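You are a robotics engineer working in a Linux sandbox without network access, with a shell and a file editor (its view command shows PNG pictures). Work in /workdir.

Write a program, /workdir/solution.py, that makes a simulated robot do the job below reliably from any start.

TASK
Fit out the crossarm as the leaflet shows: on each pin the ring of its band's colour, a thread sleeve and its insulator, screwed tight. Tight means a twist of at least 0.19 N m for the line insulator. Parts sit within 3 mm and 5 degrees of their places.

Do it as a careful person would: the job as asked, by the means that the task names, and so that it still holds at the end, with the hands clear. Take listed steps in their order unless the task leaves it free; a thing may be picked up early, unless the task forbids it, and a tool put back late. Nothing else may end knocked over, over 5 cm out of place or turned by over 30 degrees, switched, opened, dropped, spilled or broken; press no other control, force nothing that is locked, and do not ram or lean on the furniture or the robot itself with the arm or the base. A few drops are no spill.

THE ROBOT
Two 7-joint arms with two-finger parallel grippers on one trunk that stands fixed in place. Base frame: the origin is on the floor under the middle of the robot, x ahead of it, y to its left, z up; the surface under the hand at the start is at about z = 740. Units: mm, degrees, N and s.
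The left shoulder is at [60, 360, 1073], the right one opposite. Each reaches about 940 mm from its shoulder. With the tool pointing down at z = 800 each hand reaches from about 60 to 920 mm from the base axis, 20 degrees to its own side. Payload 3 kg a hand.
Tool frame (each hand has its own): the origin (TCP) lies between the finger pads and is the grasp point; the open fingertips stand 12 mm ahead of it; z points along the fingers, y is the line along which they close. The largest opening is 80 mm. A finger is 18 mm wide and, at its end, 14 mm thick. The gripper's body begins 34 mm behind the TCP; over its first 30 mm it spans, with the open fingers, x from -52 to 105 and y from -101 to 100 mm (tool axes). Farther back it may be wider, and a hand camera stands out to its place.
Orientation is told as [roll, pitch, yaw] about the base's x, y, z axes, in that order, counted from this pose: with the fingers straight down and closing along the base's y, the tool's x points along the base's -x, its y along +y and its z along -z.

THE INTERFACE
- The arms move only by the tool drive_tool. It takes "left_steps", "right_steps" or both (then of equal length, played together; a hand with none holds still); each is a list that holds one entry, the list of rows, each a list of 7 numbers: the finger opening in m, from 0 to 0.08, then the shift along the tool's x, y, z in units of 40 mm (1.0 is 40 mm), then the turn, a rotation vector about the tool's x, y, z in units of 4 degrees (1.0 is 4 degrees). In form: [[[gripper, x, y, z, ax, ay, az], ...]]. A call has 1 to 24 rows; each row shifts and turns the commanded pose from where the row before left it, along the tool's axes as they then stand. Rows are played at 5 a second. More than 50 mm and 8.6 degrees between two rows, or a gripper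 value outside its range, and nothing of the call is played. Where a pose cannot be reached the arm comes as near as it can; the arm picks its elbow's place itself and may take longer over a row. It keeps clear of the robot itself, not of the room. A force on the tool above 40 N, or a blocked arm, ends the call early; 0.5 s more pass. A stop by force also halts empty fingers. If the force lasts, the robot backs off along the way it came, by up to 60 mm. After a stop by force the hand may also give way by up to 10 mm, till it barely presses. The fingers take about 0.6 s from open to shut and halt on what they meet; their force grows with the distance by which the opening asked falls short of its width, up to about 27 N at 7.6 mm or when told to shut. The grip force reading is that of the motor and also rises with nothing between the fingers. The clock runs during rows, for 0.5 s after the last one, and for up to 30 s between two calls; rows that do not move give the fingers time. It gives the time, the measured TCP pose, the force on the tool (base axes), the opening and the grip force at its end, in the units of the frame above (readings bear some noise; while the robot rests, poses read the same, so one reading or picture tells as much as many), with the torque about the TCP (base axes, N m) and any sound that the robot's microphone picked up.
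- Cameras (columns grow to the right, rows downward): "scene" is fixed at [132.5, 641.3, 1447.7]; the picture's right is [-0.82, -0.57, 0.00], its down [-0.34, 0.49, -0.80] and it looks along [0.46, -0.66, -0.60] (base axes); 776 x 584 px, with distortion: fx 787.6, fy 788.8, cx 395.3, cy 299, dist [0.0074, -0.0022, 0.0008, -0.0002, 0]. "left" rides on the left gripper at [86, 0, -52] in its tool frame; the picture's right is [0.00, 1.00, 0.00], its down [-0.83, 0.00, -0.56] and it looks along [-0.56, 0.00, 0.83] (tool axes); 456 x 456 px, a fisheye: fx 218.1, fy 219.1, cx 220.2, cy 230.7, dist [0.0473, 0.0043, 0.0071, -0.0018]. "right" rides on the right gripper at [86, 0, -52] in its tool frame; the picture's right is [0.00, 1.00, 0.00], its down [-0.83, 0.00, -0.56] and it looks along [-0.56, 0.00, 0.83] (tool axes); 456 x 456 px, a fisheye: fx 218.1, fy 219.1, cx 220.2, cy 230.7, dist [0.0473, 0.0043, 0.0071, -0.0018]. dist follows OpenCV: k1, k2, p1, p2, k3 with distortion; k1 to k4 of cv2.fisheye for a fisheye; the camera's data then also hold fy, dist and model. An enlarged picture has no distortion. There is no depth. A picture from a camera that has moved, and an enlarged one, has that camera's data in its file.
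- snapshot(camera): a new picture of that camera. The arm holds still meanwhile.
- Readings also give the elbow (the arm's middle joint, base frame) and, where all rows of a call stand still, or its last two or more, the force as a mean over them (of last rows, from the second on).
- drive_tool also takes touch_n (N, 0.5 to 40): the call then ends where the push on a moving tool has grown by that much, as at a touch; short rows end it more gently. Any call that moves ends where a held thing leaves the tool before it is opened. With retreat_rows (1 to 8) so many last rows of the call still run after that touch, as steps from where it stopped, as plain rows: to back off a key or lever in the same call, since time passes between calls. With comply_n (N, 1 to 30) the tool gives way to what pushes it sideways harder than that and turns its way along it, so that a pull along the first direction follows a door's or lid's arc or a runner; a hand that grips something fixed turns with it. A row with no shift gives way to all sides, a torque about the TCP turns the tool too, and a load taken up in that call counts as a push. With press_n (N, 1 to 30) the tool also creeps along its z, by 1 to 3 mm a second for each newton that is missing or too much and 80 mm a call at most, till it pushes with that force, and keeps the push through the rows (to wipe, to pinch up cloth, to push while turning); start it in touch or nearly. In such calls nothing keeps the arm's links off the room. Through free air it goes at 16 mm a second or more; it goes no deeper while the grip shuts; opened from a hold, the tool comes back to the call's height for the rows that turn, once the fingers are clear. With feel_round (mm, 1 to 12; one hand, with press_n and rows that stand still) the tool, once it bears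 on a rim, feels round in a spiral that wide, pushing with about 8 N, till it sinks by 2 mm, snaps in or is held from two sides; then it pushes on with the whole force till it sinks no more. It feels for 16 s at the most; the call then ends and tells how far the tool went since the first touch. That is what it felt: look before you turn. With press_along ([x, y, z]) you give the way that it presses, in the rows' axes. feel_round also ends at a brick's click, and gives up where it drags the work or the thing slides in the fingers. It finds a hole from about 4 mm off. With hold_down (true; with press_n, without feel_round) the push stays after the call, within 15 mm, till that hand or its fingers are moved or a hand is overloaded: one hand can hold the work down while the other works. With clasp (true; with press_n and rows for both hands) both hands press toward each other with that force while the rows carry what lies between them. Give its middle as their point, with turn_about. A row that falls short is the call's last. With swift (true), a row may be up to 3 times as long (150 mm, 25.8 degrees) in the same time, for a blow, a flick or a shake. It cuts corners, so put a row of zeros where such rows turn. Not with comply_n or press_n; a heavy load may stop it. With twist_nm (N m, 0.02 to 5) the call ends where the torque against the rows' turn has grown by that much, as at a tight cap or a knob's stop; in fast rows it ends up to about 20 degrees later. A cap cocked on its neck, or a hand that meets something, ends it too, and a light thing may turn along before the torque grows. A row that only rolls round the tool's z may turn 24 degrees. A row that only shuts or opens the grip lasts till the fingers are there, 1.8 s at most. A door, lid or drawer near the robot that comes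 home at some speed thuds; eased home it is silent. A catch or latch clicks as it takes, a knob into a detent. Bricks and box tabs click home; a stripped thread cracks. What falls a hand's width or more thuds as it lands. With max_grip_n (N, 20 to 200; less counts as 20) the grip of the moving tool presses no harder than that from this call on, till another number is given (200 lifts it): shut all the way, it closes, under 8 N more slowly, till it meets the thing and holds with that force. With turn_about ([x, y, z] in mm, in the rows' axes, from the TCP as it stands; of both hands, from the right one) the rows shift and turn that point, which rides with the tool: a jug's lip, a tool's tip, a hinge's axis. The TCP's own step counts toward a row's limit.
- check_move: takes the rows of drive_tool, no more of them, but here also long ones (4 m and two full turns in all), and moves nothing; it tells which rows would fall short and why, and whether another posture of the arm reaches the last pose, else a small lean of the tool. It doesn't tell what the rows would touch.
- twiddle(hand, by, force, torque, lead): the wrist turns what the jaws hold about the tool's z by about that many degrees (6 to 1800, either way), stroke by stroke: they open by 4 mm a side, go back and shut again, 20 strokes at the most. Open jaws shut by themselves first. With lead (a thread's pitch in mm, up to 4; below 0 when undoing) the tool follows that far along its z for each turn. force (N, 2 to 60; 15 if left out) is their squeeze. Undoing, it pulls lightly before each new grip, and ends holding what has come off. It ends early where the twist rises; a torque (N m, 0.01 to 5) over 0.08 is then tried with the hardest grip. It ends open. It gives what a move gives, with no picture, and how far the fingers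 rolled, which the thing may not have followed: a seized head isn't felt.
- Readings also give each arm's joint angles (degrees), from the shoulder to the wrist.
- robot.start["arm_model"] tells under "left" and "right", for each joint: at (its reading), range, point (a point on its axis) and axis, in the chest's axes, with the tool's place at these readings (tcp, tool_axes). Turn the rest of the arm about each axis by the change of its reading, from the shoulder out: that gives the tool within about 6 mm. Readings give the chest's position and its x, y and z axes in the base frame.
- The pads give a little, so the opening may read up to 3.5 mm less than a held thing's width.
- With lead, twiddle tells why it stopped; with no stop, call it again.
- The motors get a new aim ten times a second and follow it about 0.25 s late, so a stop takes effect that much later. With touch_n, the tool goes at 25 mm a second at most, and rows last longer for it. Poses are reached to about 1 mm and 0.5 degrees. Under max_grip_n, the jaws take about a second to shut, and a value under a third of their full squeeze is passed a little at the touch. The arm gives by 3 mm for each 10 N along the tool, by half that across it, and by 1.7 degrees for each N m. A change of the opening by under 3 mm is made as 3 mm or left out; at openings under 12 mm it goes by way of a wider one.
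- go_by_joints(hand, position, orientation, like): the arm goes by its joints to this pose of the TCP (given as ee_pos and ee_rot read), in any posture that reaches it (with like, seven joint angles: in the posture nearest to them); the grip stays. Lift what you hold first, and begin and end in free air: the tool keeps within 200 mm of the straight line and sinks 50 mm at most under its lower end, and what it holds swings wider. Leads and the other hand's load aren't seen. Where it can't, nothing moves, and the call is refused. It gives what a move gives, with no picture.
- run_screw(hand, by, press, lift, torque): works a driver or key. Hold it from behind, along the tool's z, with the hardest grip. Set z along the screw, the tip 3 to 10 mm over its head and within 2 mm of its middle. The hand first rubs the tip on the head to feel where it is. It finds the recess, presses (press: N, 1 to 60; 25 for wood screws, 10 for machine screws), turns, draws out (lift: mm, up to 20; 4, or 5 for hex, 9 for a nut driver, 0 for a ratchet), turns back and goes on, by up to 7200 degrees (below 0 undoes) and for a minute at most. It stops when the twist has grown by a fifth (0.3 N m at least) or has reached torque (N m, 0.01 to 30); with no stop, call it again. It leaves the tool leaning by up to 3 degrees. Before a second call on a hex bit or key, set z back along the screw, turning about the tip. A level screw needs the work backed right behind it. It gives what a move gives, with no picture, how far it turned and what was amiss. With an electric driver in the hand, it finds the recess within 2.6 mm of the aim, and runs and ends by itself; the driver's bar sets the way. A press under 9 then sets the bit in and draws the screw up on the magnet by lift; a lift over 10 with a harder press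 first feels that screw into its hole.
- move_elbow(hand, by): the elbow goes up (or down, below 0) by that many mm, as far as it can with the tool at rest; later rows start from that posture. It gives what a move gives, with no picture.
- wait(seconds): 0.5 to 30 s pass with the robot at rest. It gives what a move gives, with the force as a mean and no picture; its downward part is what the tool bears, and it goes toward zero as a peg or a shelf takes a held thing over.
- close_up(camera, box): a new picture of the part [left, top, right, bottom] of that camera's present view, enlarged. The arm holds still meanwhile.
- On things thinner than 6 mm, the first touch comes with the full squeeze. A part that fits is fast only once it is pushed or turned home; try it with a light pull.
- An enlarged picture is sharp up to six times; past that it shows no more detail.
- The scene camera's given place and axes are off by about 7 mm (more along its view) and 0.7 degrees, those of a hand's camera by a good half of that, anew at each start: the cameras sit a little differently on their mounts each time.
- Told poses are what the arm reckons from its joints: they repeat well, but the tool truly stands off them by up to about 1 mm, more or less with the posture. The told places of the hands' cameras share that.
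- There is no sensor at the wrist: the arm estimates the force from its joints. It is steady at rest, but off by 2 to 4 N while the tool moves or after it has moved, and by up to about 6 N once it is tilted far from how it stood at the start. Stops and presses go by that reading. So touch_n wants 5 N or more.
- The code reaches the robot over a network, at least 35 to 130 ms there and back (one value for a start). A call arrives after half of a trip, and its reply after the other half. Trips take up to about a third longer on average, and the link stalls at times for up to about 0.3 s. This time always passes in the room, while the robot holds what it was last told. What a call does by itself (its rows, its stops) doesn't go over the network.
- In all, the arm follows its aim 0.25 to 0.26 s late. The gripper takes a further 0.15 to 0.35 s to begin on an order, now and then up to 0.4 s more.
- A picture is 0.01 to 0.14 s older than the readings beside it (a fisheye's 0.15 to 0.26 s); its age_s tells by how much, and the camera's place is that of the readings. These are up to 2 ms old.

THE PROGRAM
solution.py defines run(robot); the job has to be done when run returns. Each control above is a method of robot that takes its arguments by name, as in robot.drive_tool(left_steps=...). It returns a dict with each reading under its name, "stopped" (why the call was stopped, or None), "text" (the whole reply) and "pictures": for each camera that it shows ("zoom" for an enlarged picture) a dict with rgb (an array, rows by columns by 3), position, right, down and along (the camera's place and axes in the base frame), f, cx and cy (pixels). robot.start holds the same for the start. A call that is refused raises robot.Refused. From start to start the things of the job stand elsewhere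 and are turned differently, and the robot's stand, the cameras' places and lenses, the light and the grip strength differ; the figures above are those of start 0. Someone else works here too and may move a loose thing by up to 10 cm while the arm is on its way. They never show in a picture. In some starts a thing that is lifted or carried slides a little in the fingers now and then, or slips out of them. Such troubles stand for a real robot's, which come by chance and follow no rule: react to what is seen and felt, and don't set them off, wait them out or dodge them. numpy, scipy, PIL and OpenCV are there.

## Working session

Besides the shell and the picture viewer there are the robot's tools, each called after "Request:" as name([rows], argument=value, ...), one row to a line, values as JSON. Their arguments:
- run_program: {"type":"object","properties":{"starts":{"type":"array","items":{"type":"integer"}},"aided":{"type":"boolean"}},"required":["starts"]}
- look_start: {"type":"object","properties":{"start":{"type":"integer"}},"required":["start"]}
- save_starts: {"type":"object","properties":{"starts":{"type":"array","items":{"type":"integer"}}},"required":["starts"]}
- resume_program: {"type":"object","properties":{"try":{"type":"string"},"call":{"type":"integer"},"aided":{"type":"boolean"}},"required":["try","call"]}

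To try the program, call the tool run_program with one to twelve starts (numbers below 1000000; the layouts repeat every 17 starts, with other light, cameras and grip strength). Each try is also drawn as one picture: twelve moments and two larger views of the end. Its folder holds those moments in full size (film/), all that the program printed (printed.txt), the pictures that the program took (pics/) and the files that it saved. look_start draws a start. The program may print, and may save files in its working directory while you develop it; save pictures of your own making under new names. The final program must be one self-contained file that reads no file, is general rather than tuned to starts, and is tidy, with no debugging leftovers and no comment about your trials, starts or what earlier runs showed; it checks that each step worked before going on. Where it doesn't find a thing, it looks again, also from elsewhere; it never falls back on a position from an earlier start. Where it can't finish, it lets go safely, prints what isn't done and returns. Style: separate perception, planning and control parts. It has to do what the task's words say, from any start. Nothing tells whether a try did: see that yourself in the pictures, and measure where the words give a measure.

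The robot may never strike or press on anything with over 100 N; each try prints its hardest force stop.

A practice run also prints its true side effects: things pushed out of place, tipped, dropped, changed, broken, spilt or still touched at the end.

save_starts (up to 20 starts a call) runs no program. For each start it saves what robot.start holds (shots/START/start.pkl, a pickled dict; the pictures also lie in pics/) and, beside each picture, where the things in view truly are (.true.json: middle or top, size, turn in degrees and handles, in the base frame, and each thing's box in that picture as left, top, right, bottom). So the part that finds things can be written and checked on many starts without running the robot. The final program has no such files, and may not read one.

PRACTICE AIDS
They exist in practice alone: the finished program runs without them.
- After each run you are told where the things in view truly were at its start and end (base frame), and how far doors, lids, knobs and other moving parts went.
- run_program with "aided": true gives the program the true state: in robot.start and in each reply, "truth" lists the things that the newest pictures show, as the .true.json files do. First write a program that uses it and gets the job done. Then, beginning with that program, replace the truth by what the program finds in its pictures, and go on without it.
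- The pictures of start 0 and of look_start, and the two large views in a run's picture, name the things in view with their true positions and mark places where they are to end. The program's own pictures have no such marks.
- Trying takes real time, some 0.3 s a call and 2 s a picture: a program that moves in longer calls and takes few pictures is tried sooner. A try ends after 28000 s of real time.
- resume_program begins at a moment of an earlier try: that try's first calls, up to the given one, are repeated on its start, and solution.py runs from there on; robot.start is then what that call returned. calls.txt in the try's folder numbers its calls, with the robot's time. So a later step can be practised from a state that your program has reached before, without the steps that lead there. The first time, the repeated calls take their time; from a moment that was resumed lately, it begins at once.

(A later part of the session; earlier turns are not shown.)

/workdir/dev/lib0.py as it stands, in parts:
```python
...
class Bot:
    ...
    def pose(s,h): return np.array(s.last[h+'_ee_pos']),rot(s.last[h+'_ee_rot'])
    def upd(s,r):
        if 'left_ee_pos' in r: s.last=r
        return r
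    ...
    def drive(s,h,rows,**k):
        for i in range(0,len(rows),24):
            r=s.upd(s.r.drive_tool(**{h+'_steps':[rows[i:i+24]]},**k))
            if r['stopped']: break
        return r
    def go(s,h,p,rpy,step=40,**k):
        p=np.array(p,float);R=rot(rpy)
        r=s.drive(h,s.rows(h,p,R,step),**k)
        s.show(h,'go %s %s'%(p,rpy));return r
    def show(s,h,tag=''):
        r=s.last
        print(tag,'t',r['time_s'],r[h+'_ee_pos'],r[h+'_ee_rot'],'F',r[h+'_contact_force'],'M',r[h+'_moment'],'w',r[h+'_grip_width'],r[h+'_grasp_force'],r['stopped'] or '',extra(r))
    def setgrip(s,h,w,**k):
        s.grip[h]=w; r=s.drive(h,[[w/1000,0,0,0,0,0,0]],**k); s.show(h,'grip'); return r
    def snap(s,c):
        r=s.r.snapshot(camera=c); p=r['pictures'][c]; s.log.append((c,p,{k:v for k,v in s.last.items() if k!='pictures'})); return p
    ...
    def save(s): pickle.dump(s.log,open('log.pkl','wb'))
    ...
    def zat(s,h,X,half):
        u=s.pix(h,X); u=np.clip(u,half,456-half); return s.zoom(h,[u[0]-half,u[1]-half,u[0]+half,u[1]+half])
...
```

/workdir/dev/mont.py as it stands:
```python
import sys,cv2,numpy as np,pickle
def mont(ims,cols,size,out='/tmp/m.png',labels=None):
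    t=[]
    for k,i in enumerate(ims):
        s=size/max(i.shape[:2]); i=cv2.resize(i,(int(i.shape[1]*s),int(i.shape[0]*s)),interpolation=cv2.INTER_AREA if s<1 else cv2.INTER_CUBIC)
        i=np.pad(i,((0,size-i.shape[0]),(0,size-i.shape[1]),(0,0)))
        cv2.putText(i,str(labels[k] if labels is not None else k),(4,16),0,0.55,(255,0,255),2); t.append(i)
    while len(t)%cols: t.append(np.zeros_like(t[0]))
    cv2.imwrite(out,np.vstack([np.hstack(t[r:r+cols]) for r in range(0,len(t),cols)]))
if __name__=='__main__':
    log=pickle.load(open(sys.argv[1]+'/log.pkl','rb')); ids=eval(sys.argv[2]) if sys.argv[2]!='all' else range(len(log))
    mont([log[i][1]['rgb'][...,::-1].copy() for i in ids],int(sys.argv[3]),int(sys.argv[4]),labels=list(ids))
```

```bash
cd /workdir; d=$(ls -d runs/* | tail -1); sed 's/np.float64//g' $d/printed.txt | cut -c1-260; tail -3 $d/calls.txt; python3 dev/mont.py $d all 4 400
```

```text
go [ 450.  450. 1100.] [0, 0, 0] t 2.2 [449.8, 449.9, 1099.3] [-0.1, -0.1, -0.1] F [0.5, -1.0, 0.3] M [0.15, 0.03, 0.02] w 80.0 0.1  []
go [ 713. -348.  900.] [0, 0, 0] t 4.2 [713.0, -347.5, 901.0] [0.0, 0.1, 0.0] F [0.0, 0.2, 0.8] M [-0.1, -0.08, 0.07] w 80.0 0.1  []
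go [ 713. -348.  900.] [0, 0, 0] t 5.0 [712.8, -348.8, 899.1] [0.0, 0.0, 0.0] F [-0.5, 0.4, -0.3] M [-0.17, -0.06, 0.21] w 80.0 0.1  []
go [ 713. -348.  900.] [0, 0, 0] t 5.8 [712.5, -347.8, 900.2] [0.0, 0.0, 0.0] F [0.1, 0.3, -0.7] M [-0.16, -0.01, 0.16] w 80.0 0.0  []
go [ 713. -348.  900.] [0, 0, 0] t 6.7 [713.5, -348.1, 899.7] [0.0, 0.0, 0.0] F [-1.1, -0.4, -0.6] M [-0.07, -0.17, 0.19] w 80.0 0.2  []
step 0.3 t 7.5 [713.4, -347.8, 899.5] [0.0, 0.0, 0.0] F [-0.7, -0.2, -0.5] M [-0.08, -0.11, 0.18] w 80.0 0.0  []
step 0.3 t 8.3 [713.9, -347.8, 899.8] [0.0, 0.0, 0.0] F [-0.8, 0.0, -0.6] M [-0.1, -0.21, 0.09] w 80.0 0.0  []
step 0.3 t 9.1 [714.0, -347.9, 899.9] [0.0, 0.0, 0.0] F [-0.8, 0.0, -0.7] M [-0.08, -0.22, 0.12] w 80.0 0.0  []
step 0.3 t 9.9 [714.0, -347.9, 899.8] [0.0, 0.0, 0.0] F [-0.8, 0.0, -0.6] M [-0.09, -0.21, 0.1] w 80.0 0.1  []
step -0.3 t 10.7 [714.0, -347.9, 899.9] [0.0, 0.0, 0.0] F [-0.8, -0.1, -0.7] M [-0.08, -0.21, 0.11] w 80.0 0.0  []
step -0.3 t 11.5 [714.0, -347.9, 899.9] [0.0, 0.0, 0.0] F [-0.8, -0.1, -0.7] M [-0.08, -0.22, 0.1] w 80.0 0.1  []
step -0.3 t 12.3 [714.0, -347.9, 899.9] [0.0, 0.0, 0.0] F [-0.8, -0.1, -0.7] M [-0.09, -0.22, 0.11] w 80.0 0.1  []
step -0.3 t 13.3 [713.7, -347.9, 899.8] [0.0, 0.0, 0.0] F [-1.1, 0.0, -0.5] M [-0.08, -0.26, 0.12] w 80.0 0.1  []
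go [ 713. -348.  900.] [0, 0, -20] t 14.5 [712.9, -348.0, 899.7] [0.1, 0.0, -20.4] F [-0.5, -0.4, 1.1] M [0.1, -0.11, 0.19] w 80.0 0.1  []
go [ 713. -348.  790.] [0, 0, -20] t 15.7 [712.9, -348.3, 791.2] [0.1, 0.0, -19.8] F [-0.2, 1.3, 0.2] M [-0.11, -0.06, 0.05] w 80.0 0.0  []
go [ 713. -348.  757.] [0, 0, -20] t 17.1 [713.4, -348.2, 756.4] [0.1, 0.0, -19.8] F [-0.1, 0.6, -0.1] M [0.07, -0.12, 0.25] w 80.0 0.1  []
grip t 18.6 [713.2, -347.5, 755.9] [-0.2, -0.2, -19.8] F [-0.3, -0.1, -0.7] M [0.09, -0.1, 0.18] w 35.2 29.0  []
go [ 713. -348.  910.] [0, 0, -20] t 20.3 [712.9, -348.6, 910.5] [0.1, 0.3, -19.8] F [-1.2, 0.7, 0.3] M [-0.1, -0.12, 0.22] w 35.2 28.8  []
go [ 620.1 -280.2  905. ] [0, 0, 0] t 21.5 [620.3, -280.3, 904.0] [-0.3, -0.3, -0.1] F [-1.4, -0.8, -0.6] M [0.05, -0.33, 0.18] w 35.2 28.9  []
go [ 620.1 -280.2  903. ] [0, 0, 0] t 22.4 [620.4, -280.3, 903.0] [0.3, -0.2, -0.2] F [-0.2, 0.2, 0.1] M [-0.01, -0.13, 0.19] w 35.2 29.2  []
go [ 620.1 -280.2  865. ] [0, 0, 0] t 24.7 [620.4, -280.0, 865.4] [0.2, 0.3, -0.2] F [0.0, 0.2, 1.3] M [0.04, -0.02, 0.2] w 35.2 28.8  []
go [ 620.1 -280.2  835. ] [0, 0, 0] t 27.1 [620.6, -280.0, 845.9] [-0.1, 0.3, 0.2] F [-0.1, 0.2, 0.2] M [0.01, 0.06, 0.16] w 35.2 28.9 stopped in row 9 (right hand): the force on the tool changed by as much as was asked; the commanded pose now lies on the row'
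go [ 620.6 -280.   847.9] [0, 0, 0] t 28.1 [620.2, -279.9, 848.0] [-0.1, -0.2, 0.2] F [1.0, 0.5, -0.2] M [-0.05, 0.06, -0.03] w 35.2 29.2  []
grip t 29.3 [620.2, -279.9, 847.9] [-0.1, -0.2, 0.2] F [0.9, 0.6, 0.0] M [-0.06, 0.05, -0.03] w 45.3 0.1  []
go [ 620.1 -280.2  930. ] [0, 0, 0] t 30.5 [619.4, -280.1, 929.6] [-0.1, 0.1, -0.3] F [-0.4, 0.1, -0.1] M [0.05, 0.01, 0.1] w 45.3 0.0  []
{'name': 'phase ring', 'centre': [619.0, -280.0, 806.0], 'size': [36.0, 36.0, 16.0], 'yaw': 117.0, 'tilt': 0, 'foot_top_z': [798.0, 814.0]}
go [524.  67. 930.] [0, 0, 0] t 33.2 [523.9, 66.8, 930.4] [-0.1, -0.2, 0.0] F [-0.6, -0.8, 0.7] M [-0.08, -0.03, 0.04] w 45.3 0.1  []
go [524.  67. 800.] [0, 0, 0] t 34.6 [522.9, 67.8, 800.1] [0.0, -0.1, 0.1] F [0.4, 0.2, 0.5] M [-0.05, -0.09, 0.24] w 45.3 0.1  []
go [524.  67. 768.] [0, 0, 0] t 36.0 [525.1, 66.7, 768.4] [0.0, -0.1, 0.1] F [-0.7, 0.1, 0.2] M [-0.11, -0.25, 0.18] w 45.3 0.1  []
grip t 37.7 [524.7, 66.7, 767.5] [-0.1, 0.3, 0.1] F [-0.8, 0.6, 0.3] M [-0.09, -0.33, 0.15] w 20.0 29.1  []
go [524.  67. 930.] [0, 0, 0] t 39.5 [524.0, 65.3, 930.7] [0.0, 0.1, 0.1] F [-0.5, 0.6, -1.1] M [-0.24, -0.04, 0.19] w 20.0 28.9  []
go [ 620.1 -280.2  920. ] [0, 0, 0] t 41.9 [618.7, -280.4, 918.6] [0.3, 0.0, -0.2] F [-0.4, 0.3, -0.5] M [-0.25, -0.04, 0.07] w 20.0 28.7  []
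go [ 620.1 -280.2  912. ] [0, 0, 0] t 42.7 [620.2, -279.5, 912.0] [-0.3, -0.1, 0.2] F [-0.5, 0.0, 0.2] M [-0.19, -0.09, 0.14] w 20.0 29.1  []
go [ 620.1 -280.2  870. ] [0, 0, 0] t 47.5 [620.5, -279.4, 879.6] [0.0, -0.1, -0.2] F [-0.5, 0.1, 0.7] M [-0.16, -0.17, 0.1] w 20.0 28.8 stopped in row 20 (right hand): the force on the tool changed by as much as was asked; the commanded pose now lies on the r
{'name': 'thread sleeve', 'centre': [620.0, -280.0, 868.0], 'size': [21.0, 21.0, 31.0], 'yaw': 136.0, 'tilt': 0, 'foot_top_z': [852.0, 883.0]}
go [ 620.1 -280.2  865. ] [0, 0, 0] t 49.9 [620.7, -279.4, 879.6] [0.0, -0.1, -0.2] F [-0.2, 0.0, 0.3] M [-0.07, -0.17, 0.08] w 20.0 28.8 stopped in row 8 (right hand): the force on the tool changed by as much as was asked; the commanded pose now lies on the r
{'name': 'thread sleeve', 'centre': [620.0, -280.0, 868.0], 'size': [21.0, 21.0, 31.0], 'yaw': 136.0, 'tilt': 0, 'foot_top_z': [852.0, 883.0]}
go [ 620.1 -280.2  860. ] [0, 0, 0] t 52.1 [620.9, -279.4, 879.6] [0.0, -0.1, -0.2] F [-0.5, 0.5, -0.2] M [-0.16, -0.23, 0.1] w 20.0 29.1 stopped in row 7 (right hand): the force on the tool changed by as much as was asked; the commanded pose now lies on the r
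{'name': 'thread sleeve', 'centre': [620.0, -280.0, 868.0], 'size': [21.0, 21.0, 31.0], 'yaw': 136.0, 'tilt': 0, 'foot_top_z': [852.0, 883.0]}
grip t 53.4 [620.9, -279.4, 879.6] [0.0, -0.1, -0.2] F [-0.4, 0.6, -0.5] M [-0.16, -0.21, 0.08] w 44.9 0.1  []
go [ 620.1 -280.2  930. ] [0, 0, 0] t 54.5 [619.6, -280.6, 930.4] [0.1, -0.1, -0.2] F [-0.6, 1.5, -1.2] M [-0.44, -0.01, 0.2] w 44.9 0.1  []
{'name': 'thread sleeve', 'centre': [620.0, -280.0, 867.0], 'size': [21.0, 21.0, 31.0], 'yaw': 136.0, 'tilt': 0, 'foot_top_z': [852.0, 883.0]}
grip t 55.9 [619.5, -280.4, 930.3] [0.0, -0.1, 0.3] F [-1.1, 1.7, -0.3] M [-0.42, -0.15, 0.18] w 79.8 0.1  []
go [ 578. -383.  930.] [0, 0, 0] t 57.1 [577.0, -382.9, 929.5] [0.1, -0.2, -0.1] F [-0.5, 0.3, -0.2] M [0.05, -0.04, 0.17] w 79.8 0.0  []
go [ 578. -383.  850.] [0, 0, 0] t 58.3 [578.5, -383.2, 849.3] [0.0, 0.2, -0.1] F [0.3, -0.8, -0.1] M [-0.2, -0.2, 0.08] w 79.8 0.0  []
go [ 578. -383.  809.] [0, 0, 0] t 59.9 [577.7, -383.1, 809.3] [0.0, 0.2, -0.1] F [0.2, 0.5, -0.1] M [-0.08, -0.01, 0.26] w 79.8 0.0  []
grip t 61.8 [577.7, -383.0, 809.5] [-0.1, 0.1, -0.1] F [-0.1, 0.3, -0.2] M [0.01, 0.04, 0.29] w 49.7 28.9  []
go [ 578. -383.  970.] [0, 0, 0] t 63.6 [577.6, -382.9, 969.9] [0.0, 0.2, -0.1] F [-0.3, 0.0, -4.4] M [-0.11, -0.16, 0.08] w 49.7 29.1  []
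 t 65.2 [577.7, -382.8, 969.8] [0.0, 0.2, -0.1] F [-0.5, -0.3, -4.1] M [-0.07, -0.16, 0.13] w 49.7 29.5  []
go [ 620.1 -280.2  965. ] [0, 0, 0] t 66.5 [619.7, -280.9, 965.1] [0.0, -0.2, 0.3] F [-0.6, 0.3, -3.9] M [-0.22, 0.05, 0.15] w 49.7 28.8  []
go [ 620.1 -280.2  960. ] [0, 0, 0] t 67.3 [620.6, -279.7, 960.2] [0.1, -0.2, -0.3] F [-0.2, 0.3, -2.9] M [-0.05, -0.05, 0.16] w 49.7 29.2  []
go [ 620.1 -280.2  880. ] [0, 0, 0] t 73.0 [620.5, -279.4, 892.5] [0.0, 0.0, 0.3] F [0.1, -0.1, -3.0] M [0.09, -0.02, 0.21] w 49.7 28.3 stopped in row 24 (right hand): the force on the tool changed by as much as was asked; the commanded pose now lies on the ro
{'name': 'line insulator', 'centre': [621.0, -280.0, 865.0], 'size': [80.0, 80.0, 85.0], 'yaw': 73.0, 'tilt': 0, 'foot_top_z': [823.0, 908.0]}
63 73.0 s drive_tool
64 73.1 s snapshot
65 73.2 s snapshot
```

View /tmp/m.png

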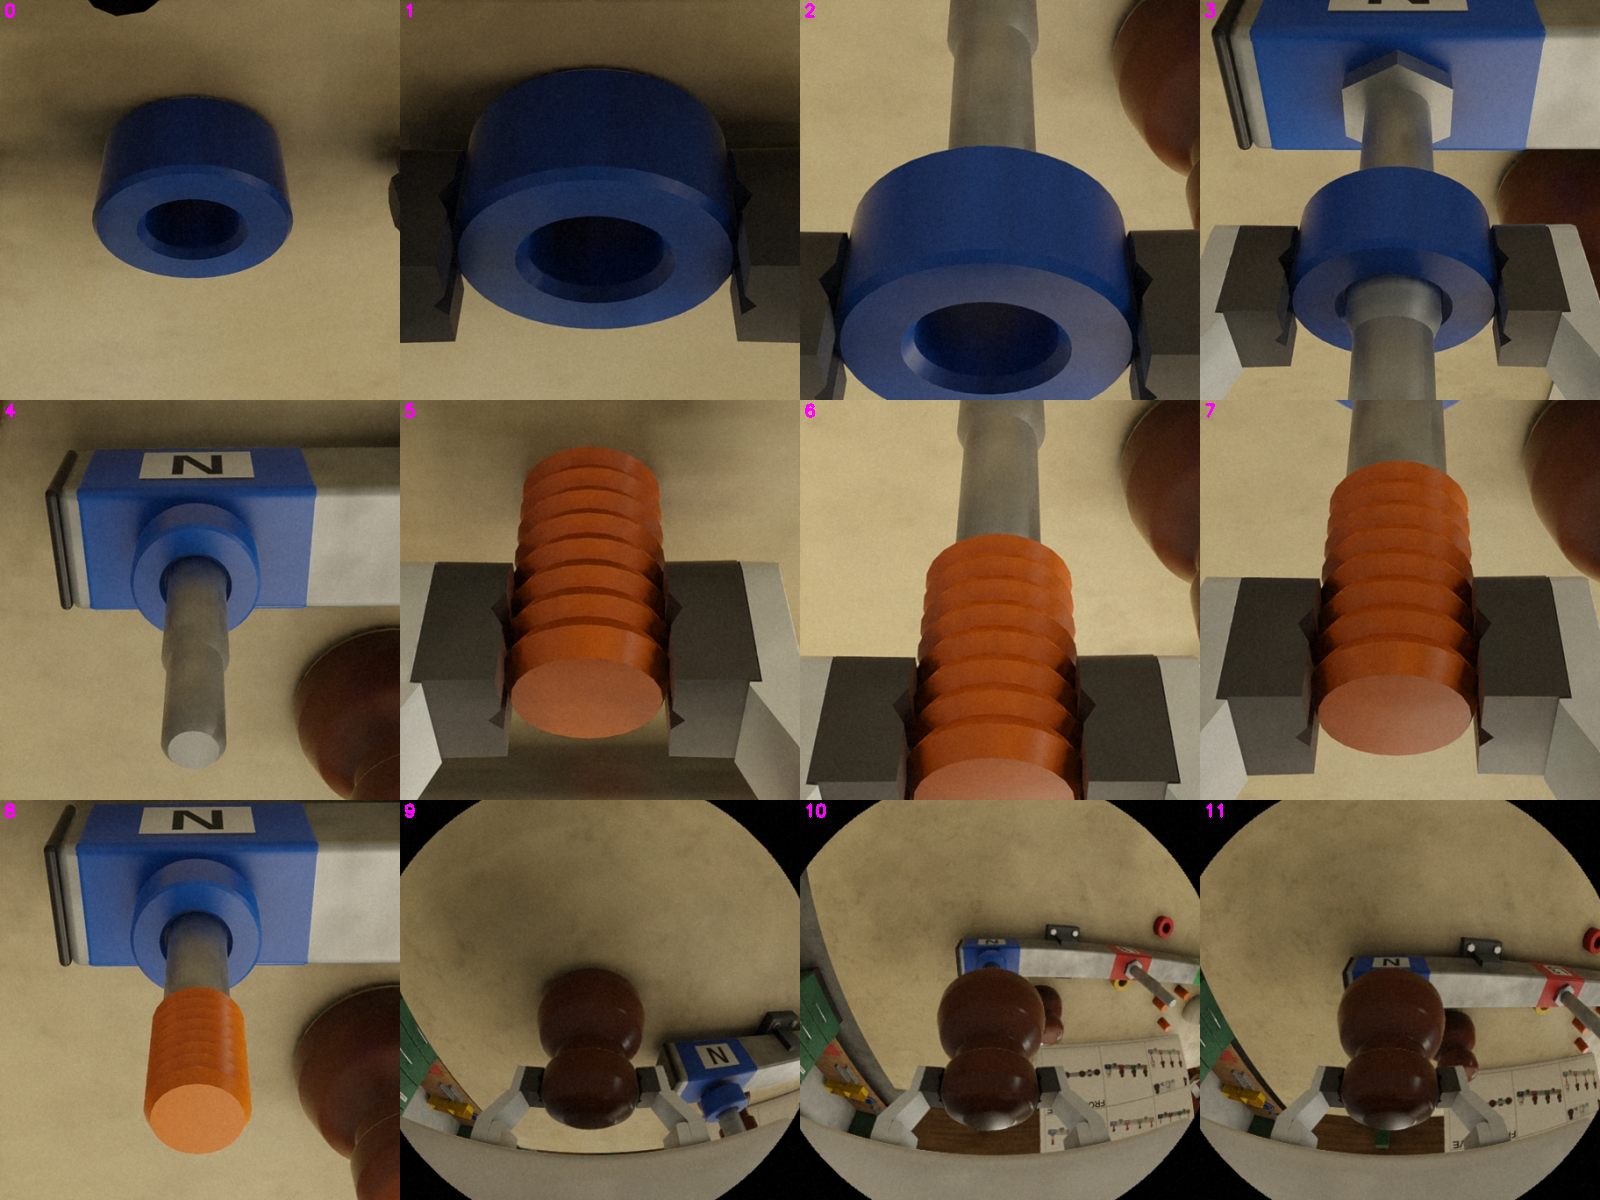

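```bash
cd /workdir; sed -i 's/,r\[.stopped.\] or ..,extra(r))/,[e[:330] for e in extra(r)])/' dev/lib0.py; cat > dev/e3.py <<'EOF'
def T(r,name,near):
    t=[t for t in r['truth'] if t['name']==name]
    if not t: return None
    t=min(t,key=lambda t:np.linalg.norm(np.array(t['centre'][:2])-near[:2])); return t['centre'],t['yaw'],t['tilt'],t['foot_top_z']
def run(robot):
    b=Bot(robot);h='right';b.grip[h]=0
    P=np.array([620.1,-280.2])
    for k in range(14):
        r=b.upd(robot.twiddle(hand=h,by=180,force=25,torque=0.25,lead=3)); b.show(h,'tw'); print(T(robot.snapshot(camera=h),'line insulator',P))
        if 'twist' in r['text'] and k>5 and 'rose' in r['text']: break
    b.save()
EOF
cat dev/lib0.py dev/e3.py > solution.py
```

```text
(no output)
```

Request:
resume_program(try="runs/005_start2", call=63, aided=true)

```text
start 2: the program ran to its end; ended at 342 s after 28 calls; force stops 0; side effects: none; picture: runs/006_start2/film.png
truly, at the start (base frame, mm): phase ring middle [661.0, -56.0, 748.0], turned 98.0 degrees; thread sleeve middle [524.0, 67.0, 755.0], turned 136.0 degrees; phase ring middle [531.0, 255.0, 748.0], turned -116.0 degrees; thread sleeve middle [766.0, 120.0, 755.0], turned -22.0 degrees; phase ring middle [558.0, 4.0, 748.0], turned 48.0 degrees; thread sleeve middle [679.0, 123.0, 755.0], turned -124.0 degrees; phase ring middle [713.0, -348.0, 748.0], turned 101.0 degrees; thread sleeve middle [708.0, 67.0, 755.0], turned 99.0 degrees; line insulator middle [764.0, 382.0, 782.0], turned 63.0 degrees; line insulator middle [717.0, -200.0, 782.0], turned 174.0 degrees; line insulator middle [578.0, -383.0, 782.0], turned 73.0 degrees; line insulator middle [728.0, 224.0, 782.0], turned -102.0 degrees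; leaflet middle [914.0, 20.0, 873.0], turned -90.0 degrees
truly, at the end (base frame, mm): phase ring middle [661.0, -56.0, 748.0], turned 98.0 degrees; thread sleeve middle [620.0, -280.0, 867.0], turned 130.0 degrees; phase ring middle [531.0, 255.0, 748.0], turned -116.0 degrees; thread sleeve middle [766.0, 120.0, 755.0], turned -22.0 degrees; phase ring middle [558.0, 4.0, 748.0], turned 48.0 degrees; thread sleeve middle [679.0, 123.0, 755.0], turned -124.0 degrees; phase ring middle [619.0, -280.0, 806.0], turned 117.0 degrees; thread sleeve middle [708.0, 67.0, 755.0], turned 99.0 degrees; line insulator middle [764.0, 382.0, 782.0], turned 63.0 degrees; line insulator middle [717.0, -200.0, 782.0], turned 174.0 degrees; line insulator middle [619.0, -280.0, 865.0], turned 72.0 degrees; line insulator middle [728.0, 224.0, 782.0], turned -102.0 degrees; leaflet middle [914.0, 20.0, 873.0], turned -90.0 degrees
 [0.1, 0.5, 0.3] F [-0.3, 0.7, -0.2] M [-0.17, -0.07, 0.09] w 74.5 0.0 ['fingers rolled: 180.0', 'strokes: 3']
([620.0, -279.0, 865.0], 73.0, 0, [823.0, 908.0])
tw t 130.1 [619.6, -279.9, 891.8] [0.2, 0.8, 0.0] F [-0.6, 0.8, -0.2] M [-0.3, 0.01, 0.15] w 74.5 0.1 ['fingers rolled: 180.0', 'strokes: 3']
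([619.0, -280.0, 865.0], -107.0, 0, [823.0, 908.0])
tw t 149.2 [619.5, -279.9, 891.8] [0.0, 0.9, -0.1] F [-0.5, -0.6, -1.0] M [-0.13, -0.06, 0.16] w 74.5 0.0 ['fingers rolled: 180.0', 'strokes: 3']
([620.0, -280.0, 865.0], 73.0, 0, [823.0, 908.0])
tw t 168.4 [619.8, -279.4, 891.3] [0.4, 0.7, -0.2] F [-0.7, -0.9, -0.2] M [0.03, -0.28, 0.18] w 74.5 0.1 ['fingers rolled: 180.0', 'strokes: 3']
([620.0, -280.0, 865.0], -107.0, 0, [823.0, 908.0])
tw t 187.5 [619.6, -279.8, 890.9] [0.2, 0.8, -0.4] F [-0.6, 0.5, 0.3] M [-0.13, -0.11, 0.15] w 74.5 0.1 ['fingers rolled: 180.0', 'strokes: 3']
([620.0, -280.0, 865.0], 72.0, 0, [823.0, 908.0])
tw t 207.0 [619.9, -279.5, 890.4] [0.0, 1.0, -0.6] F [-0.7, 0.6, -0.3] M [-0.27, -0.18, 0.28] w 74.5 0.0 ['fingers rolled: 180.0', 'strokes: 3']
([620.0, -280.0, 865.0], -108.0, 0, [823.0, 908.0])
tw t 226.5 [619.1, -279.7, 890.5] [0.1, 1.2, -1.0] F [-0.4, -0.4, -0.5] M [0.19, -0.1, 0.18] w 75.7 0.0 ['fingers rolled: 180.0', 'strokes: 3']
([619.0, -280.0, 865.0], 72.0, 0, [823.0, 908.0])
tw t 245.7 [620.0, -279.6, 889.8] [0.1, 1.0, -1.1] F [-0.4, 0.6, 0.3] M [-0.07, -0.07, 0.16] w 75.7 0.1 ['fingers rolled: 180.0', 'strokes: 3']
([620.0, -280.0, 865.0], -108.0, 0, [823.0, 908.0])
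tw t 264.9 [620.0, -280.5, 889.9] [0.1, 1.0, -1.2] F [-0.2, 0.1, 0.6] M [0.24, -0.18, 0.31] w 74.8 0.1 ['fingers rolled: 180.0', 'strokes: 3']
([620.0, -281.0, 865.0], 72.0, 0, [823.0, 908.0])
tw t 283.9 [620.2, -279.9, 890.2] [0.5, 1.1, -1.3] F [0.5, -0.3, 0.3] M [0.02, 0.08, 0.26] w 74.8 0.0 ['fingers rolled: 180.0', 'strokes: 3']
([620.0, -280.0, 865.0], -108.0, 0, [823.0, 908.0])
tw t 303.2 [619.9, -279.8, 889.9] [0.6, 1.4, -1.5] F [-1.2, 0.2, 1.1] M [-0.12, -0.06, 0.15] w 74.8 0.0 ['fingers rolled: 180.0', 'strokes: 3']
([620.0, -280.0, 865.0], 72.0, 0, [823.0, 908.0])
tw t 322.2 [619.7, -279.1, 889.8] [0.7, 1.1, -1.7] F [0.0, -0.7, 0.0] M [0.01, -0.03, 0.2] w 74.8 0.1 ['fingers rolled: 180.0', 'strokes: 3']
([620.0, -280.0, 865.0], -108.0, 0, [823.0, 908.0])
tw t 341.4 [618.7, -279.8, 889.8] [0.7, 1.4, -1.5] F [-0.4, -0.8, -0.8] M [-0.02, -0.03, 0.12] w 74.8 0.0 ['fingers rolled: 180.0', 'strokes: 3']
([619.0, -280.0, 865.0], 72.0, 0, [823.0, 908.0])
```

```bash
cd /workdir; d=$(ls -d runs/* | tail -1); sed 's/np.float64//g' $d/printed.txt | cut -c1-460 | head -16
```

```text
tw t 91.8 [619.9, -279.3, 892.5] [0.3, 0.4, 0.4] F [0.4, -0.1, 0.4] M [0.11, 0.24, 0.23] w 74.5 0.1 ['fingers rolled: 180.0', 'strokes: 3']
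([619.0, -279.0, 865.0], -107.0, 0, [823.0, 908.0])
tw t 111.0 [619.4, -279.6, 892.1] [0.1, 0.5, 0.3] F [-0.3, 0.7, -0.2] M [-0.17, -0.07, 0.09] w 74.5 0.0 ['fingers rolled: 180.0', 'strokes: 3']
([620.0, -279.0, 865.0], 73.0, 0, [823.0, 908.0])
tw t 130.1 [619.6, -279.9, 891.8] [0.2, 0.8, 0.0] F [-0.6, 0.8, -0.2] M [-0.3, 0.01, 0.15] w 74.5 0.1 ['fingers rolled: 180.0', 'strokes: 3']
([619.0, -280.0, 865.0], -107.0, 0, [823.0, 908.0])
tw t 149.2 [619.5, -279.9, 891.8] [0.0, 0.9, -0.1] F [-0.5, -0.6, -1.0] M [-0.13, -0.06, 0.16] w 74.5 0.0 ['fingers rolled: 180.0', 'strokes: 3']
([620.0, -280.0, 865.0], 73.0, 0, [823.0, 908.0])
tw t 168.4 [619.8, -279.4, 891.3] [0.4, 0.7, -0.2] F [-0.7, -0.9, -0.2] M [0.03, -0.28, 0.18] w 74.5 0.1 ['fingers rolled: 180.0', 'strokes: 3']
([620.0, -280.0, 865.0], -107.0, 0, [823.0, 908.0])
tw t 187.5 [619.6, -279.8, 890.9] [0.2, 0.8, -0.4] F [-0.6, 0.5, 0.3] M [-0.13, -0.11, 0.15] w 74.5 0.1 ['fingers rolled: 180.0', 'strokes: 3']
([620.0, -280.0, 865.0], 72.0, 0, [823.0, 908.0])
tw t 207.0 [619.9, -279.5, 890.4] [0.0, 1.0, -0.6] F [-0.7, 0.6, -0.3] M [-0.27, -0.18, 0.28] w 74.5 0.0 ['fingers rolled: 180.0', 'strokes: 3']
([620.0, -280.0, 865.0], -108.0, 0, [823.0, 908.0])
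tw t 226.5 [619.1, -279.7, 890.5] [0.1, 1.2, -1.0] F [-0.4, -0.4, -0.5] M [0.19, -0.1, 0.18] w 75.7 0.0 ['fingers rolled: 180.0', 'strokes: 3']
([619.0, -280.0, 865.0], 72.0, 0, [823.0, 908.0])
```

```bash
cd /workdir; sed -n '38,52p' runs/005_start2/calls.txt; cat > dev/e4.py <<'EOF'
def T(r,name,near):
    t=[t for t in r['truth'] if t['name']==name]
    if not t: return None
    t=min(t,key=lambda t:np.linalg.norm(np.array(t['centre'][:2])-near[:2])); return t['centre'],t['yaw'],t['tilt'],t['foot_top_z']
def run(robot):
    b=Bot(robot);h='right';b.grip[h]=0
    P=np.array([620.1,-280.2])
    b.drive(h,[[0,0,0,0,0,0,0]]*8,press_n=8); b.show(h,'press')
    for k in range(4):
        b.drive(h,[[0,0,0,0,0,0,1.5]]*5,press_n=8); b.show(h,'turn'); print(T(robot.snapshot(camera=h),'line insulator',P),T(robot.snapshot(camera=h),'thread sleeve',P))
    b.drive(h,[[0,0,0,0,0,0,0]]*8,press_n=25); b.show(h,'press')
    for k in range(2):
        b.drive(h,[[0,0,0,0,0,0,1.5]]*5,press_n=25); b.show(h,'turn'); print(T(robot.snapshot(camera=h),'line insulator',P),T(robot.snapshot(camera=h),'thread sleeve',P))
    print(b.last["right joints allow a turn about the tool's z of"])
    b.save()
EOF
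cat dev/lib0.py dev/e4.py > solution.py
```

```text
38 41.9 s drive_tool
39 42.7 s drive_tool
40 42.8 s close_up
41 47.5 s drive_tool
42 47.6 s close_up
43 47.7 s snapshot
44 49.9 s drive_tool
45 50.0 s snapshot
46 52.1 s drive_tool
47 52.2 s snapshot
48 53.4 s drive_tool
49 54.5 s drive_tool
50 54.6 s close_up
51 54.7 s snapshot
52 55.9 s drive_tool
```

Request:
resume_program(try="runs/005_start2", call=63, aided=true)

```text
start 2: the program ran to its end; ended at 88 s after 20 calls; force stops 0; side effects: arm insulator3 is still touched; picture: runs/007_start2/film.png
truly, at the start (base frame, mm): phase ring middle [661.0, -56.0, 748.0], turned 98.0 degrees; thread sleeve middle [524.0, 67.0, 755.0], turned 136.0 degrees; phase ring middle [531.0, 255.0, 748.0], turned -116.0 degrees; thread sleeve middle [766.0, 120.0, 755.0], turned -22.0 degrees; phase ring middle [558.0, 4.0, 748.0], turned 48.0 degrees; thread sleeve middle [679.0, 123.0, 755.0], turned -124.0 degrees; phase ring middle [713.0, -348.0, 748.0], turned 101.0 degrees; thread sleeve middle [708.0, 67.0, 755.0], turned 99.0 degrees; line insulator middle [764.0, 382.0, 782.0], turned 63.0 degrees; line insulator middle [717.0, -200.0, 782.0], turned 174.0 degrees; line insulator middle [578.0, -383.0, 782.0], turned 73.0 degrees; line insulator middle [728.0, 224.0, 782.0], turned -102.0 degrees; leaflet middle [914.0, 20.0, 873.0], turned -90.0 degrees
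truly, at the end (base frame, mm): phase ring middle [661.0, -56.0, 748.0], turned 98.0 degrees; thread sleeve middle [620.0, -280.0, 868.0], turned -9.0 degrees; phase ring middle [531.0, 255.0, 748.0], turned -116.0 degrees; thread sleeve middle [766.0, 120.0, 755.0], turned -22.0 degrees; phase ring middle [558.0, 4.0, 748.0], turned 48.0 degrees; thread sleeve middle [679.0, 123.0, 755.0], turned -124.0 degrees; phase ring middle [619.0, -280.0, 806.0], turned 117.0 degrees; thread sleeve middle [708.0, 67.0, 755.0], turned 99.0 degrees; line insulator middle [764.0, 382.0, 782.0], turned 63.0 degrees; line insulator middle [717.0, -200.0, 782.0], turned 174.0 degrees; line insulator middle [620.0, -279.0, 865.0], turned -82.0 degrees; line insulator middle [728.0, 224.0, 782.0], turned -102.0 degrees; leaflet middle [914.0, 20.0, 873.0], turned -90.0 degrees
press t 75.2 [620.6, -279.4, 892.6] [0.0, 0.0, 0.2] F [-1.6, -0.4, 3.5] M [0.08, 0.02, 0.21] w 49.7 28.7 []
turn t 76.8 [620.7, -279.6, 892.6] [-0.1, 0.0, -29.8] F [-0.8, -0.6, 6.6] M [0.08, -0.03, 0.27] w 49.7 28.7 []
([621.0, -280.0, 865.0], 43.0, 0, [823.0, 908.0]) ([620.0, -280.0, 867.0], 106.0, 0, [852.0, 883.0])
turn t 78.7 [620.8, -279.8, 892.6] [0.2, -0.1, -60.0] F [-0.7, -0.8, 6.3] M [-0.08, 0.11, 0.11] w 49.7 28.7 []
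([621.0, -280.0, 865.0], 13.0, 0, [823.0, 908.0]) ([620.0, -280.0, 867.0], 77.0, 0, [852.0, 883.0])
turn t 80.6 [620.7, -279.3, 892.6] [0.1, 0.0, -89.8] F [0.5, -1.5, 5.4] M [-0.01, -0.12, 0.12] w 49.7 29.0 []
([621.0, -280.0, 865.0], -17.0, 0, [823.0, 908.0]) ([620.0, -280.0, 867.0], 50.0, 0, [852.0, 883.0])
turn t 82.6 [620.9, -279.7, 892.6] [-0.1, 0.1, -119.9] F [0.5, 0.5, 2.6] M [-0.02, -0.17, 0.21] w 49.7 28.7 []
([620.0, -280.0, 865.0], -47.0, 0, [823.0, 908.0]) ([620.0, -280.0, 867.0], 21.0, 0, [852.0, 883.0])
press t 85.1 [620.9, -279.7, 892.5] [0.0, 0.2, -120.0] F [-5.9, -1.0, 20.4] M [-0.01, -0.02, 0.18] w 49.7 28.8 []
turn t 86.7 [620.6, -279.7, 892.5] [-0.2, 0.3, -149.6] F [-7.8, -0.9, 22.5] M [0.07, -0.1, 0.21] w 49.7 29.4 []
([620.0, -280.0, 865.0], -77.0, 0, [823.0, 908.0]) ([620.0, -280.0, 867.0], -5.0, 0, [852.0, 883.0])
turn t 87.8 [621.5, -278.4, 892.4] [-0.3, 0.3, -155.5] F [-3.7, 1.7, 19.5] M [0.05, -0.21, 0.19] w 49.7 29.8 ['right hand out of reach, approached as far as the arm can: row 1 (row 1: joint 7 at its end (1 is at the shoulder); short by 0.0 mm and 0.0 degrees)']
([620.0, -279.0, 865.0], -82.0, 2, [822.0, 909.0]) ([620.0, -280.0, 868.0], -9.0, 1, [852.0, 883.0])
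[0.0, -330.0]
```

```bash
cd /workdir; cat > dev/e5.py <<'EOF'
def T(r,name,near):
    t=[t for t in r['truth'] if t['name']==name]
    if not t: return None
    t=min(t,key=lambda t:np.linalg.norm(np.array(t['centre'][:2])-near[:2])); return t['centre'],t['yaw'],t['tilt'],t['foot_top_z']
def run(robot):
    b=Bot(robot);h='right';b.grip[h]=0
    P=np.array([620.1,-280.2])
    S=lambda:print(T(robot.snapshot(camera=h),'thread sleeve',P))
    for f in (10,20,30):
        b.drive(h,[[0,0,0,0,0,0,0]]*10,press_n=f); b.show(h,'press %d'%f); S()
    p=b.pose(h)[0]
    b.go(h,p+[0,0,1],[0,0,0],step=1)
    b.drive(h,[[0,0,0,-.02,0,0,0]]*6,touch_n=6); b.show(h,'pull'); S()
    b.drive(h,[[0,0,0,.02,0,0,0]]*12,touch_n=6); b.show(h,'push'); S()
    b.drive(h,[[0,0,0,0,0,0,1]]*20,press_n=8); b.show(h,'turn'); S()
    b.drive(h,[[0,0,0,0,0,0,-1]]*20,press_n=8); b.show(h,'turn back'); S()
    b.setgrip(h,45); b.go(h,[*P,930],[0,0,0]); S()
    b.setgrip(h,80)
    b.go(h,[578,-383,930],[0,0,0]);b.go(h,[578,-383,850],[0,0,0]);b.go(h,[578,-383,809],[0,0,0],step=10)
    b.setgrip(h,0)
    b.go(h,[578,-383,1000],[0,0,0]); b.go(h,[450,-150,1050],[0,0,0]); b.go(h,[450,-100,1050],[0,-70,90])
    b.go('left',[450,200,1020],[0,0,-90]);b.go('left',[450,200,1020],[0,-50,-90])
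    b.snap('left'); b.zat('left',[450,-40,1030],45)
    b.go('left',[450,300,1020],[0,0,0]);b.go('left',[700,200,900],[0,-10,0]);b.go('left',[720,30,900],[0,-10,0]); b.snap('left'); b.zat('left',[850,20,790],70)
    b.save()
EOF
cat dev/lib0.py dev/e5.py > solution.py
```

```text
(no output)
```

Request:
resume_program(try="runs/005_start2", call=41, aided=true)

```text
start 2: the program ran to its end; ended at 101 s after 35 calls; force stops 0; side effects: arm insulator3 is still touched; picture: runs/008_start2/film.png
truly, at the start (base frame, mm): phase ring middle [661.0, -56.0, 748.0], turned 98.0 degrees; thread sleeve middle [524.0, 67.0, 755.0], turned 136.0 degrees; phase ring middle [531.0, 255.0, 748.0], turned -116.0 degrees; thread sleeve middle [766.0, 120.0, 755.0], turned -22.0 degrees; phase ring middle [558.0, 4.0, 748.0], turned 48.0 degrees; thread sleeve middle [679.0, 123.0, 755.0], turned -124.0 degrees; phase ring middle [713.0, -348.0, 748.0], turned 101.0 degrees; thread sleeve middle [708.0, 67.0, 755.0], turned 99.0 degrees; line insulator middle [764.0, 382.0, 782.0], turned 63.0 degrees; line insulator middle [717.0, -200.0, 782.0], turned 174.0 degrees; line insulator middle [578.0, -383.0, 782.0], turned 73.0 degrees; line insulator middle [728.0, 224.0, 782.0], turned -102.0 degrees; leaflet middle [914.0, 20.0, 873.0], turned -90.0 degrees
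truly, at the end (base frame, mm): phase ring middle [661.0, -56.0, 748.0], turned 98.0 degrees; thread sleeve middle [620.0, -280.0, 867.0], turned 135.0 degrees; phase ring middle [531.0, 255.0, 748.0], turned -116.0 degrees; thread sleeve middle [766.0, 120.0, 755.0], turned -22.0 degrees; phase ring middle [558.0, 4.0, 748.0], turned 48.0 degrees; thread sleeve middle [679.0, 123.0, 755.0], turned -124.0 degrees; phase ring middle [619.0, -280.0, 806.0], turned 117.0 degrees; thread sleeve middle [708.0, 67.0, 755.0], turned 99.0 degrees; line insulator middle [764.0, 382.0, 782.0], turned 63.0 degrees; line insulator middle [717.0, -200.0, 782.0], turned 174.0 degrees; line insulator middle [451.0, -76.0, 1041.0], turned 174.0 degrees; line insulator middle [728.0, 224.0, 782.0], turned -102.0 degrees; leaflet middle [914.0, 20.0, 873.0], turned -90.0 degrees
 as much as was asked; the commanded pose now lies on the row's line, as far along as the tool got"]
([620.0, -280.0, 868.0], 135.0, 0, [852.0, 883.0])
turn t 64.8 [620.8, -281.2, 875.3] [-0.4, 0.0, -80.0] F [-3.3, -4.8, 9.0] M [0.04, -0.19, 0.22] w 20.0 29.2 []
([620.0, -280.0, 868.0], 55.0, 0, [852.0, 883.0])
turn back t 69.5 [621.5, -279.7, 875.3] [0.0, 0.4, -0.3] F [0.7, -1.9, 7.7] M [-0.06, -0.25, 0.16] w 20.0 28.8 []
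([620.0, -280.0, 868.0], 135.0, 1, [852.0, 883.0])
grip t 71.3 [621.4, -279.7, 875.3] [-0.1, 0.4, -0.3] F [0.2, -0.2, 0.0] M [-0.05, -0.22, 0.19] w 44.9 0.1 []
go [ 620.1 -280.2  930. ] [0, 0, 0] t 72.3 [619.4, -279.8, 925.9] [0.0, 0.3, 0.2] F [-0.1, -0.2, 0.0] M [0.12, -0.01, 0.12] w 44.9 0.0 []
([620.0, -280.0, 867.0], 135.0, 0, [852.0, 883.0])
grip t 73.7 [619.5, -279.8, 925.8] [-0.1, 0.4, 0.2] F [-0.5, 0.2, 0.9] M [0.06, -0.04, 0.12] w 79.8 0.1 []
go [ 578. -383.  930.] [0, 0, 0] t 74.9 [577.8, -383.0, 929.7] [0.1, -0.3, 0.2] F [0.3, -0.3, -0.4] M [0.08, 0.11, 0.18] w 79.8 0.2 []
go [ 578. -383.  850.] [0, 0, 0] t 75.9 [577.6, -383.6, 850.1] [0.0, 0.1, -0.3] F [-0.9, 1.2, -0.2] M [-0.2, -0.18, 0.19] w 79.8 0.0 []
go [ 578. -383.  809.] [0, 0, 0] t 77.5 [578.3, -382.4, 809.0] [0.0, 0.1, 0.2] F [-1.5, -0.6, 1.1] M [0.15, -0.14, 0.11] w 79.8 0.0 []
grip t 79.4 [578.4, -382.5, 809.1] [0.0, 0.1, 0.1] F [-0.5, 0.4, 0.1] M [0.05, -0.14, 0.05] w 49.7 28.7 []
go [ 578. -383. 1000.] [0, 0, 0] t 81.0 [577.6, -383.3, 999.2] [0.0, 0.2, 0.2] F [-0.5, 0.2, -4.9] M [-0.01, -0.06, 0.15] w 49.7 28.3 []
go [ 450. -150. 1050.] [0, 0, 0] t 83.0 [450.0, -149.5, 1050.4] [-0.1, -0.1, 0.1] F [-0.1, -0.7, -3.1] M [0.05, -0.06, 0.15] w 49.7 29.2 []
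go [ 450. -100. 1050.] [0, -70, 90] t 87.0 [451.2, -101.0, 1050.2] [0.0, -70.1, 89.5] F [-0.3, 0.1, -3.3] M [0.0, -0.14, 0.41] w 49.7 29.0 []
go [ 450.  200. 1020.] [0, 0, -90] t 90.2 [449.9, 199.7, 1020.2] [-0.2, 0.2, -90.1] F [-0.9, 1.6, 0.7] M [-0.02, -0.03, 0.05] w 80.0 0.2 []
go [ 450.  200. 1020.] [0, -50, -90] t 92.4 [450.0, 199.2, 1021.2] [0.4, -50.2, -90.2] F [-0.3, 1.3, -0.4] M [-0.08, -0.11, 0.03] w 80.0 0.1 []
go [ 450.  300. 1020.] [0, 0, 0] t 96.2 [449.9, 300.8, 1019.1] [-0.1, 0.0, 0.1] F [0.9, 1.4, -0.2] M [-0.15, -0.04, 0.06] w 80.0 0.0 []
go [700. 200. 900.] [0, -10, 0] t 98.6 [700.2, 199.6, 898.8] [0.1, -9.9, 0.0] F [-2.3, -0.4, 0.4] M [0.12, -0.2, 0.04] w 80.0 0.0 []
go [720.  30. 900.] [0, -10, 0] t 100.2 [719.2, 30.3, 900.9] [0.2, -9.9, 0.1] F [0.6, -1.4, 0.2] M [0.26, -0.04, 0.1] w 80.0 0.0 []
```

```bash
cd /workdir; d=$(ls -d runs/* | tail -1); sed 's/np.float64//g' $d/printed.txt | cut -c1-300 | head -18;  python3 dev/mont.py $d all 2 700
```

```text
press 10 t 50.1 [621.0, -279.4, 879.8] [0.0, -0.1, -0.2] F [-3.4, -0.4, 9.3] M [-0.22, -0.11, 0.09] w 20.0 28.7 []
([620.0, -280.0, 868.0], 136.0, 0, [852.0, 883.0])
press 20 t 52.9 [621.0, -279.4, 879.5] [0.0, -0.4, -0.2] F [-5.9, -0.9, 20.8] M [-0.19, -0.1, 0.1] w 20.0 28.7 []
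([620.0, -280.0, 867.0], 135.0, 0, [852.0, 883.0])
press 30 t 55.6 [622.1, -279.6, 876.0] [0.1, -0.8, -0.2] F [-6.7, -1.4, 29.8] M [-0.21, -0.04, 0.16] w 20.0 28.8 []
([620.0, -280.0, 867.0], 135.0, 0, [852.0, 883.0])
go [ 622.1 -279.6  877. ] [0, 0, 0] t 56.6 [622.3, -279.8, 875.6] [0.0, -0.4, -0.2] F [-5.5, -3.4, 27.5] M [-0.1, -0.19, 0.21] w 20.0 29.0 []
pull t 58.4 [622.3, -279.7, 875.6] [-0.1, -0.3, -0.2] F [-2.1, -3.0, 19.0] M [-0.09, -0.25, 0.2] w 20.0 28.6 []
([620.0, -280.0, 868.0], 135.0, 0, [852.0, 883.0])
push t 60.1 [621.6, -280.0, 875.1] [-0.2, 0.1, -0.2] F [1.0, 1.0, 1.5] M [-0.31, -0.13, 0.2] w 20.0 28.9 ["stopped in row 5 (right hand): the force on the tool changed by as much as was asked; the commanded pose now lies on the row's line, as far along as the tool got"]
([620.0, -280.0, 868.0], 135.0, 0, [852.0, 883.0])
turn t 64.8 [620.8, -281.2, 875.3] [-0.4, 0.0, -80.0] F [-3.3, -4.8, 9.0] M [0.04, -0.19, 0.22] w 20.0 29.2 []
([620.0, -280.0, 868.0], 55.0, 0, [852.0, 883.0])
turn back t 69.5 [621.5, -279.7, 875.3] [0.0, 0.4, -0.3] F [0.7, -1.9, 7.7] M [-0.06, -0.25, 0.16] w 20.0 28.8 []
([620.0, -280.0, 868.0], 135.0, 1, [852.0, 883.0])
grip t 71.3 [621.4, -279.7, 875.3] [-0.1, 0.4, -0.3] F [0.2, -0.2, 0.0] M [-0.05, -0.22, 0.19] w 44.9 0.1 []
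go [ 620.1 -280.2  930. ] [0, 0, 0] t 72.3 [619.4, -279.8, 925.9] [0.0, 0.3, 0.2] F [-0.1, -0.2, 0.0] M [0.12, -0.01, 0.12] w 44.9 0.0 []
([620.0, -280.0, 867.0], 135.0, 0, [852.0, 883.0])
```

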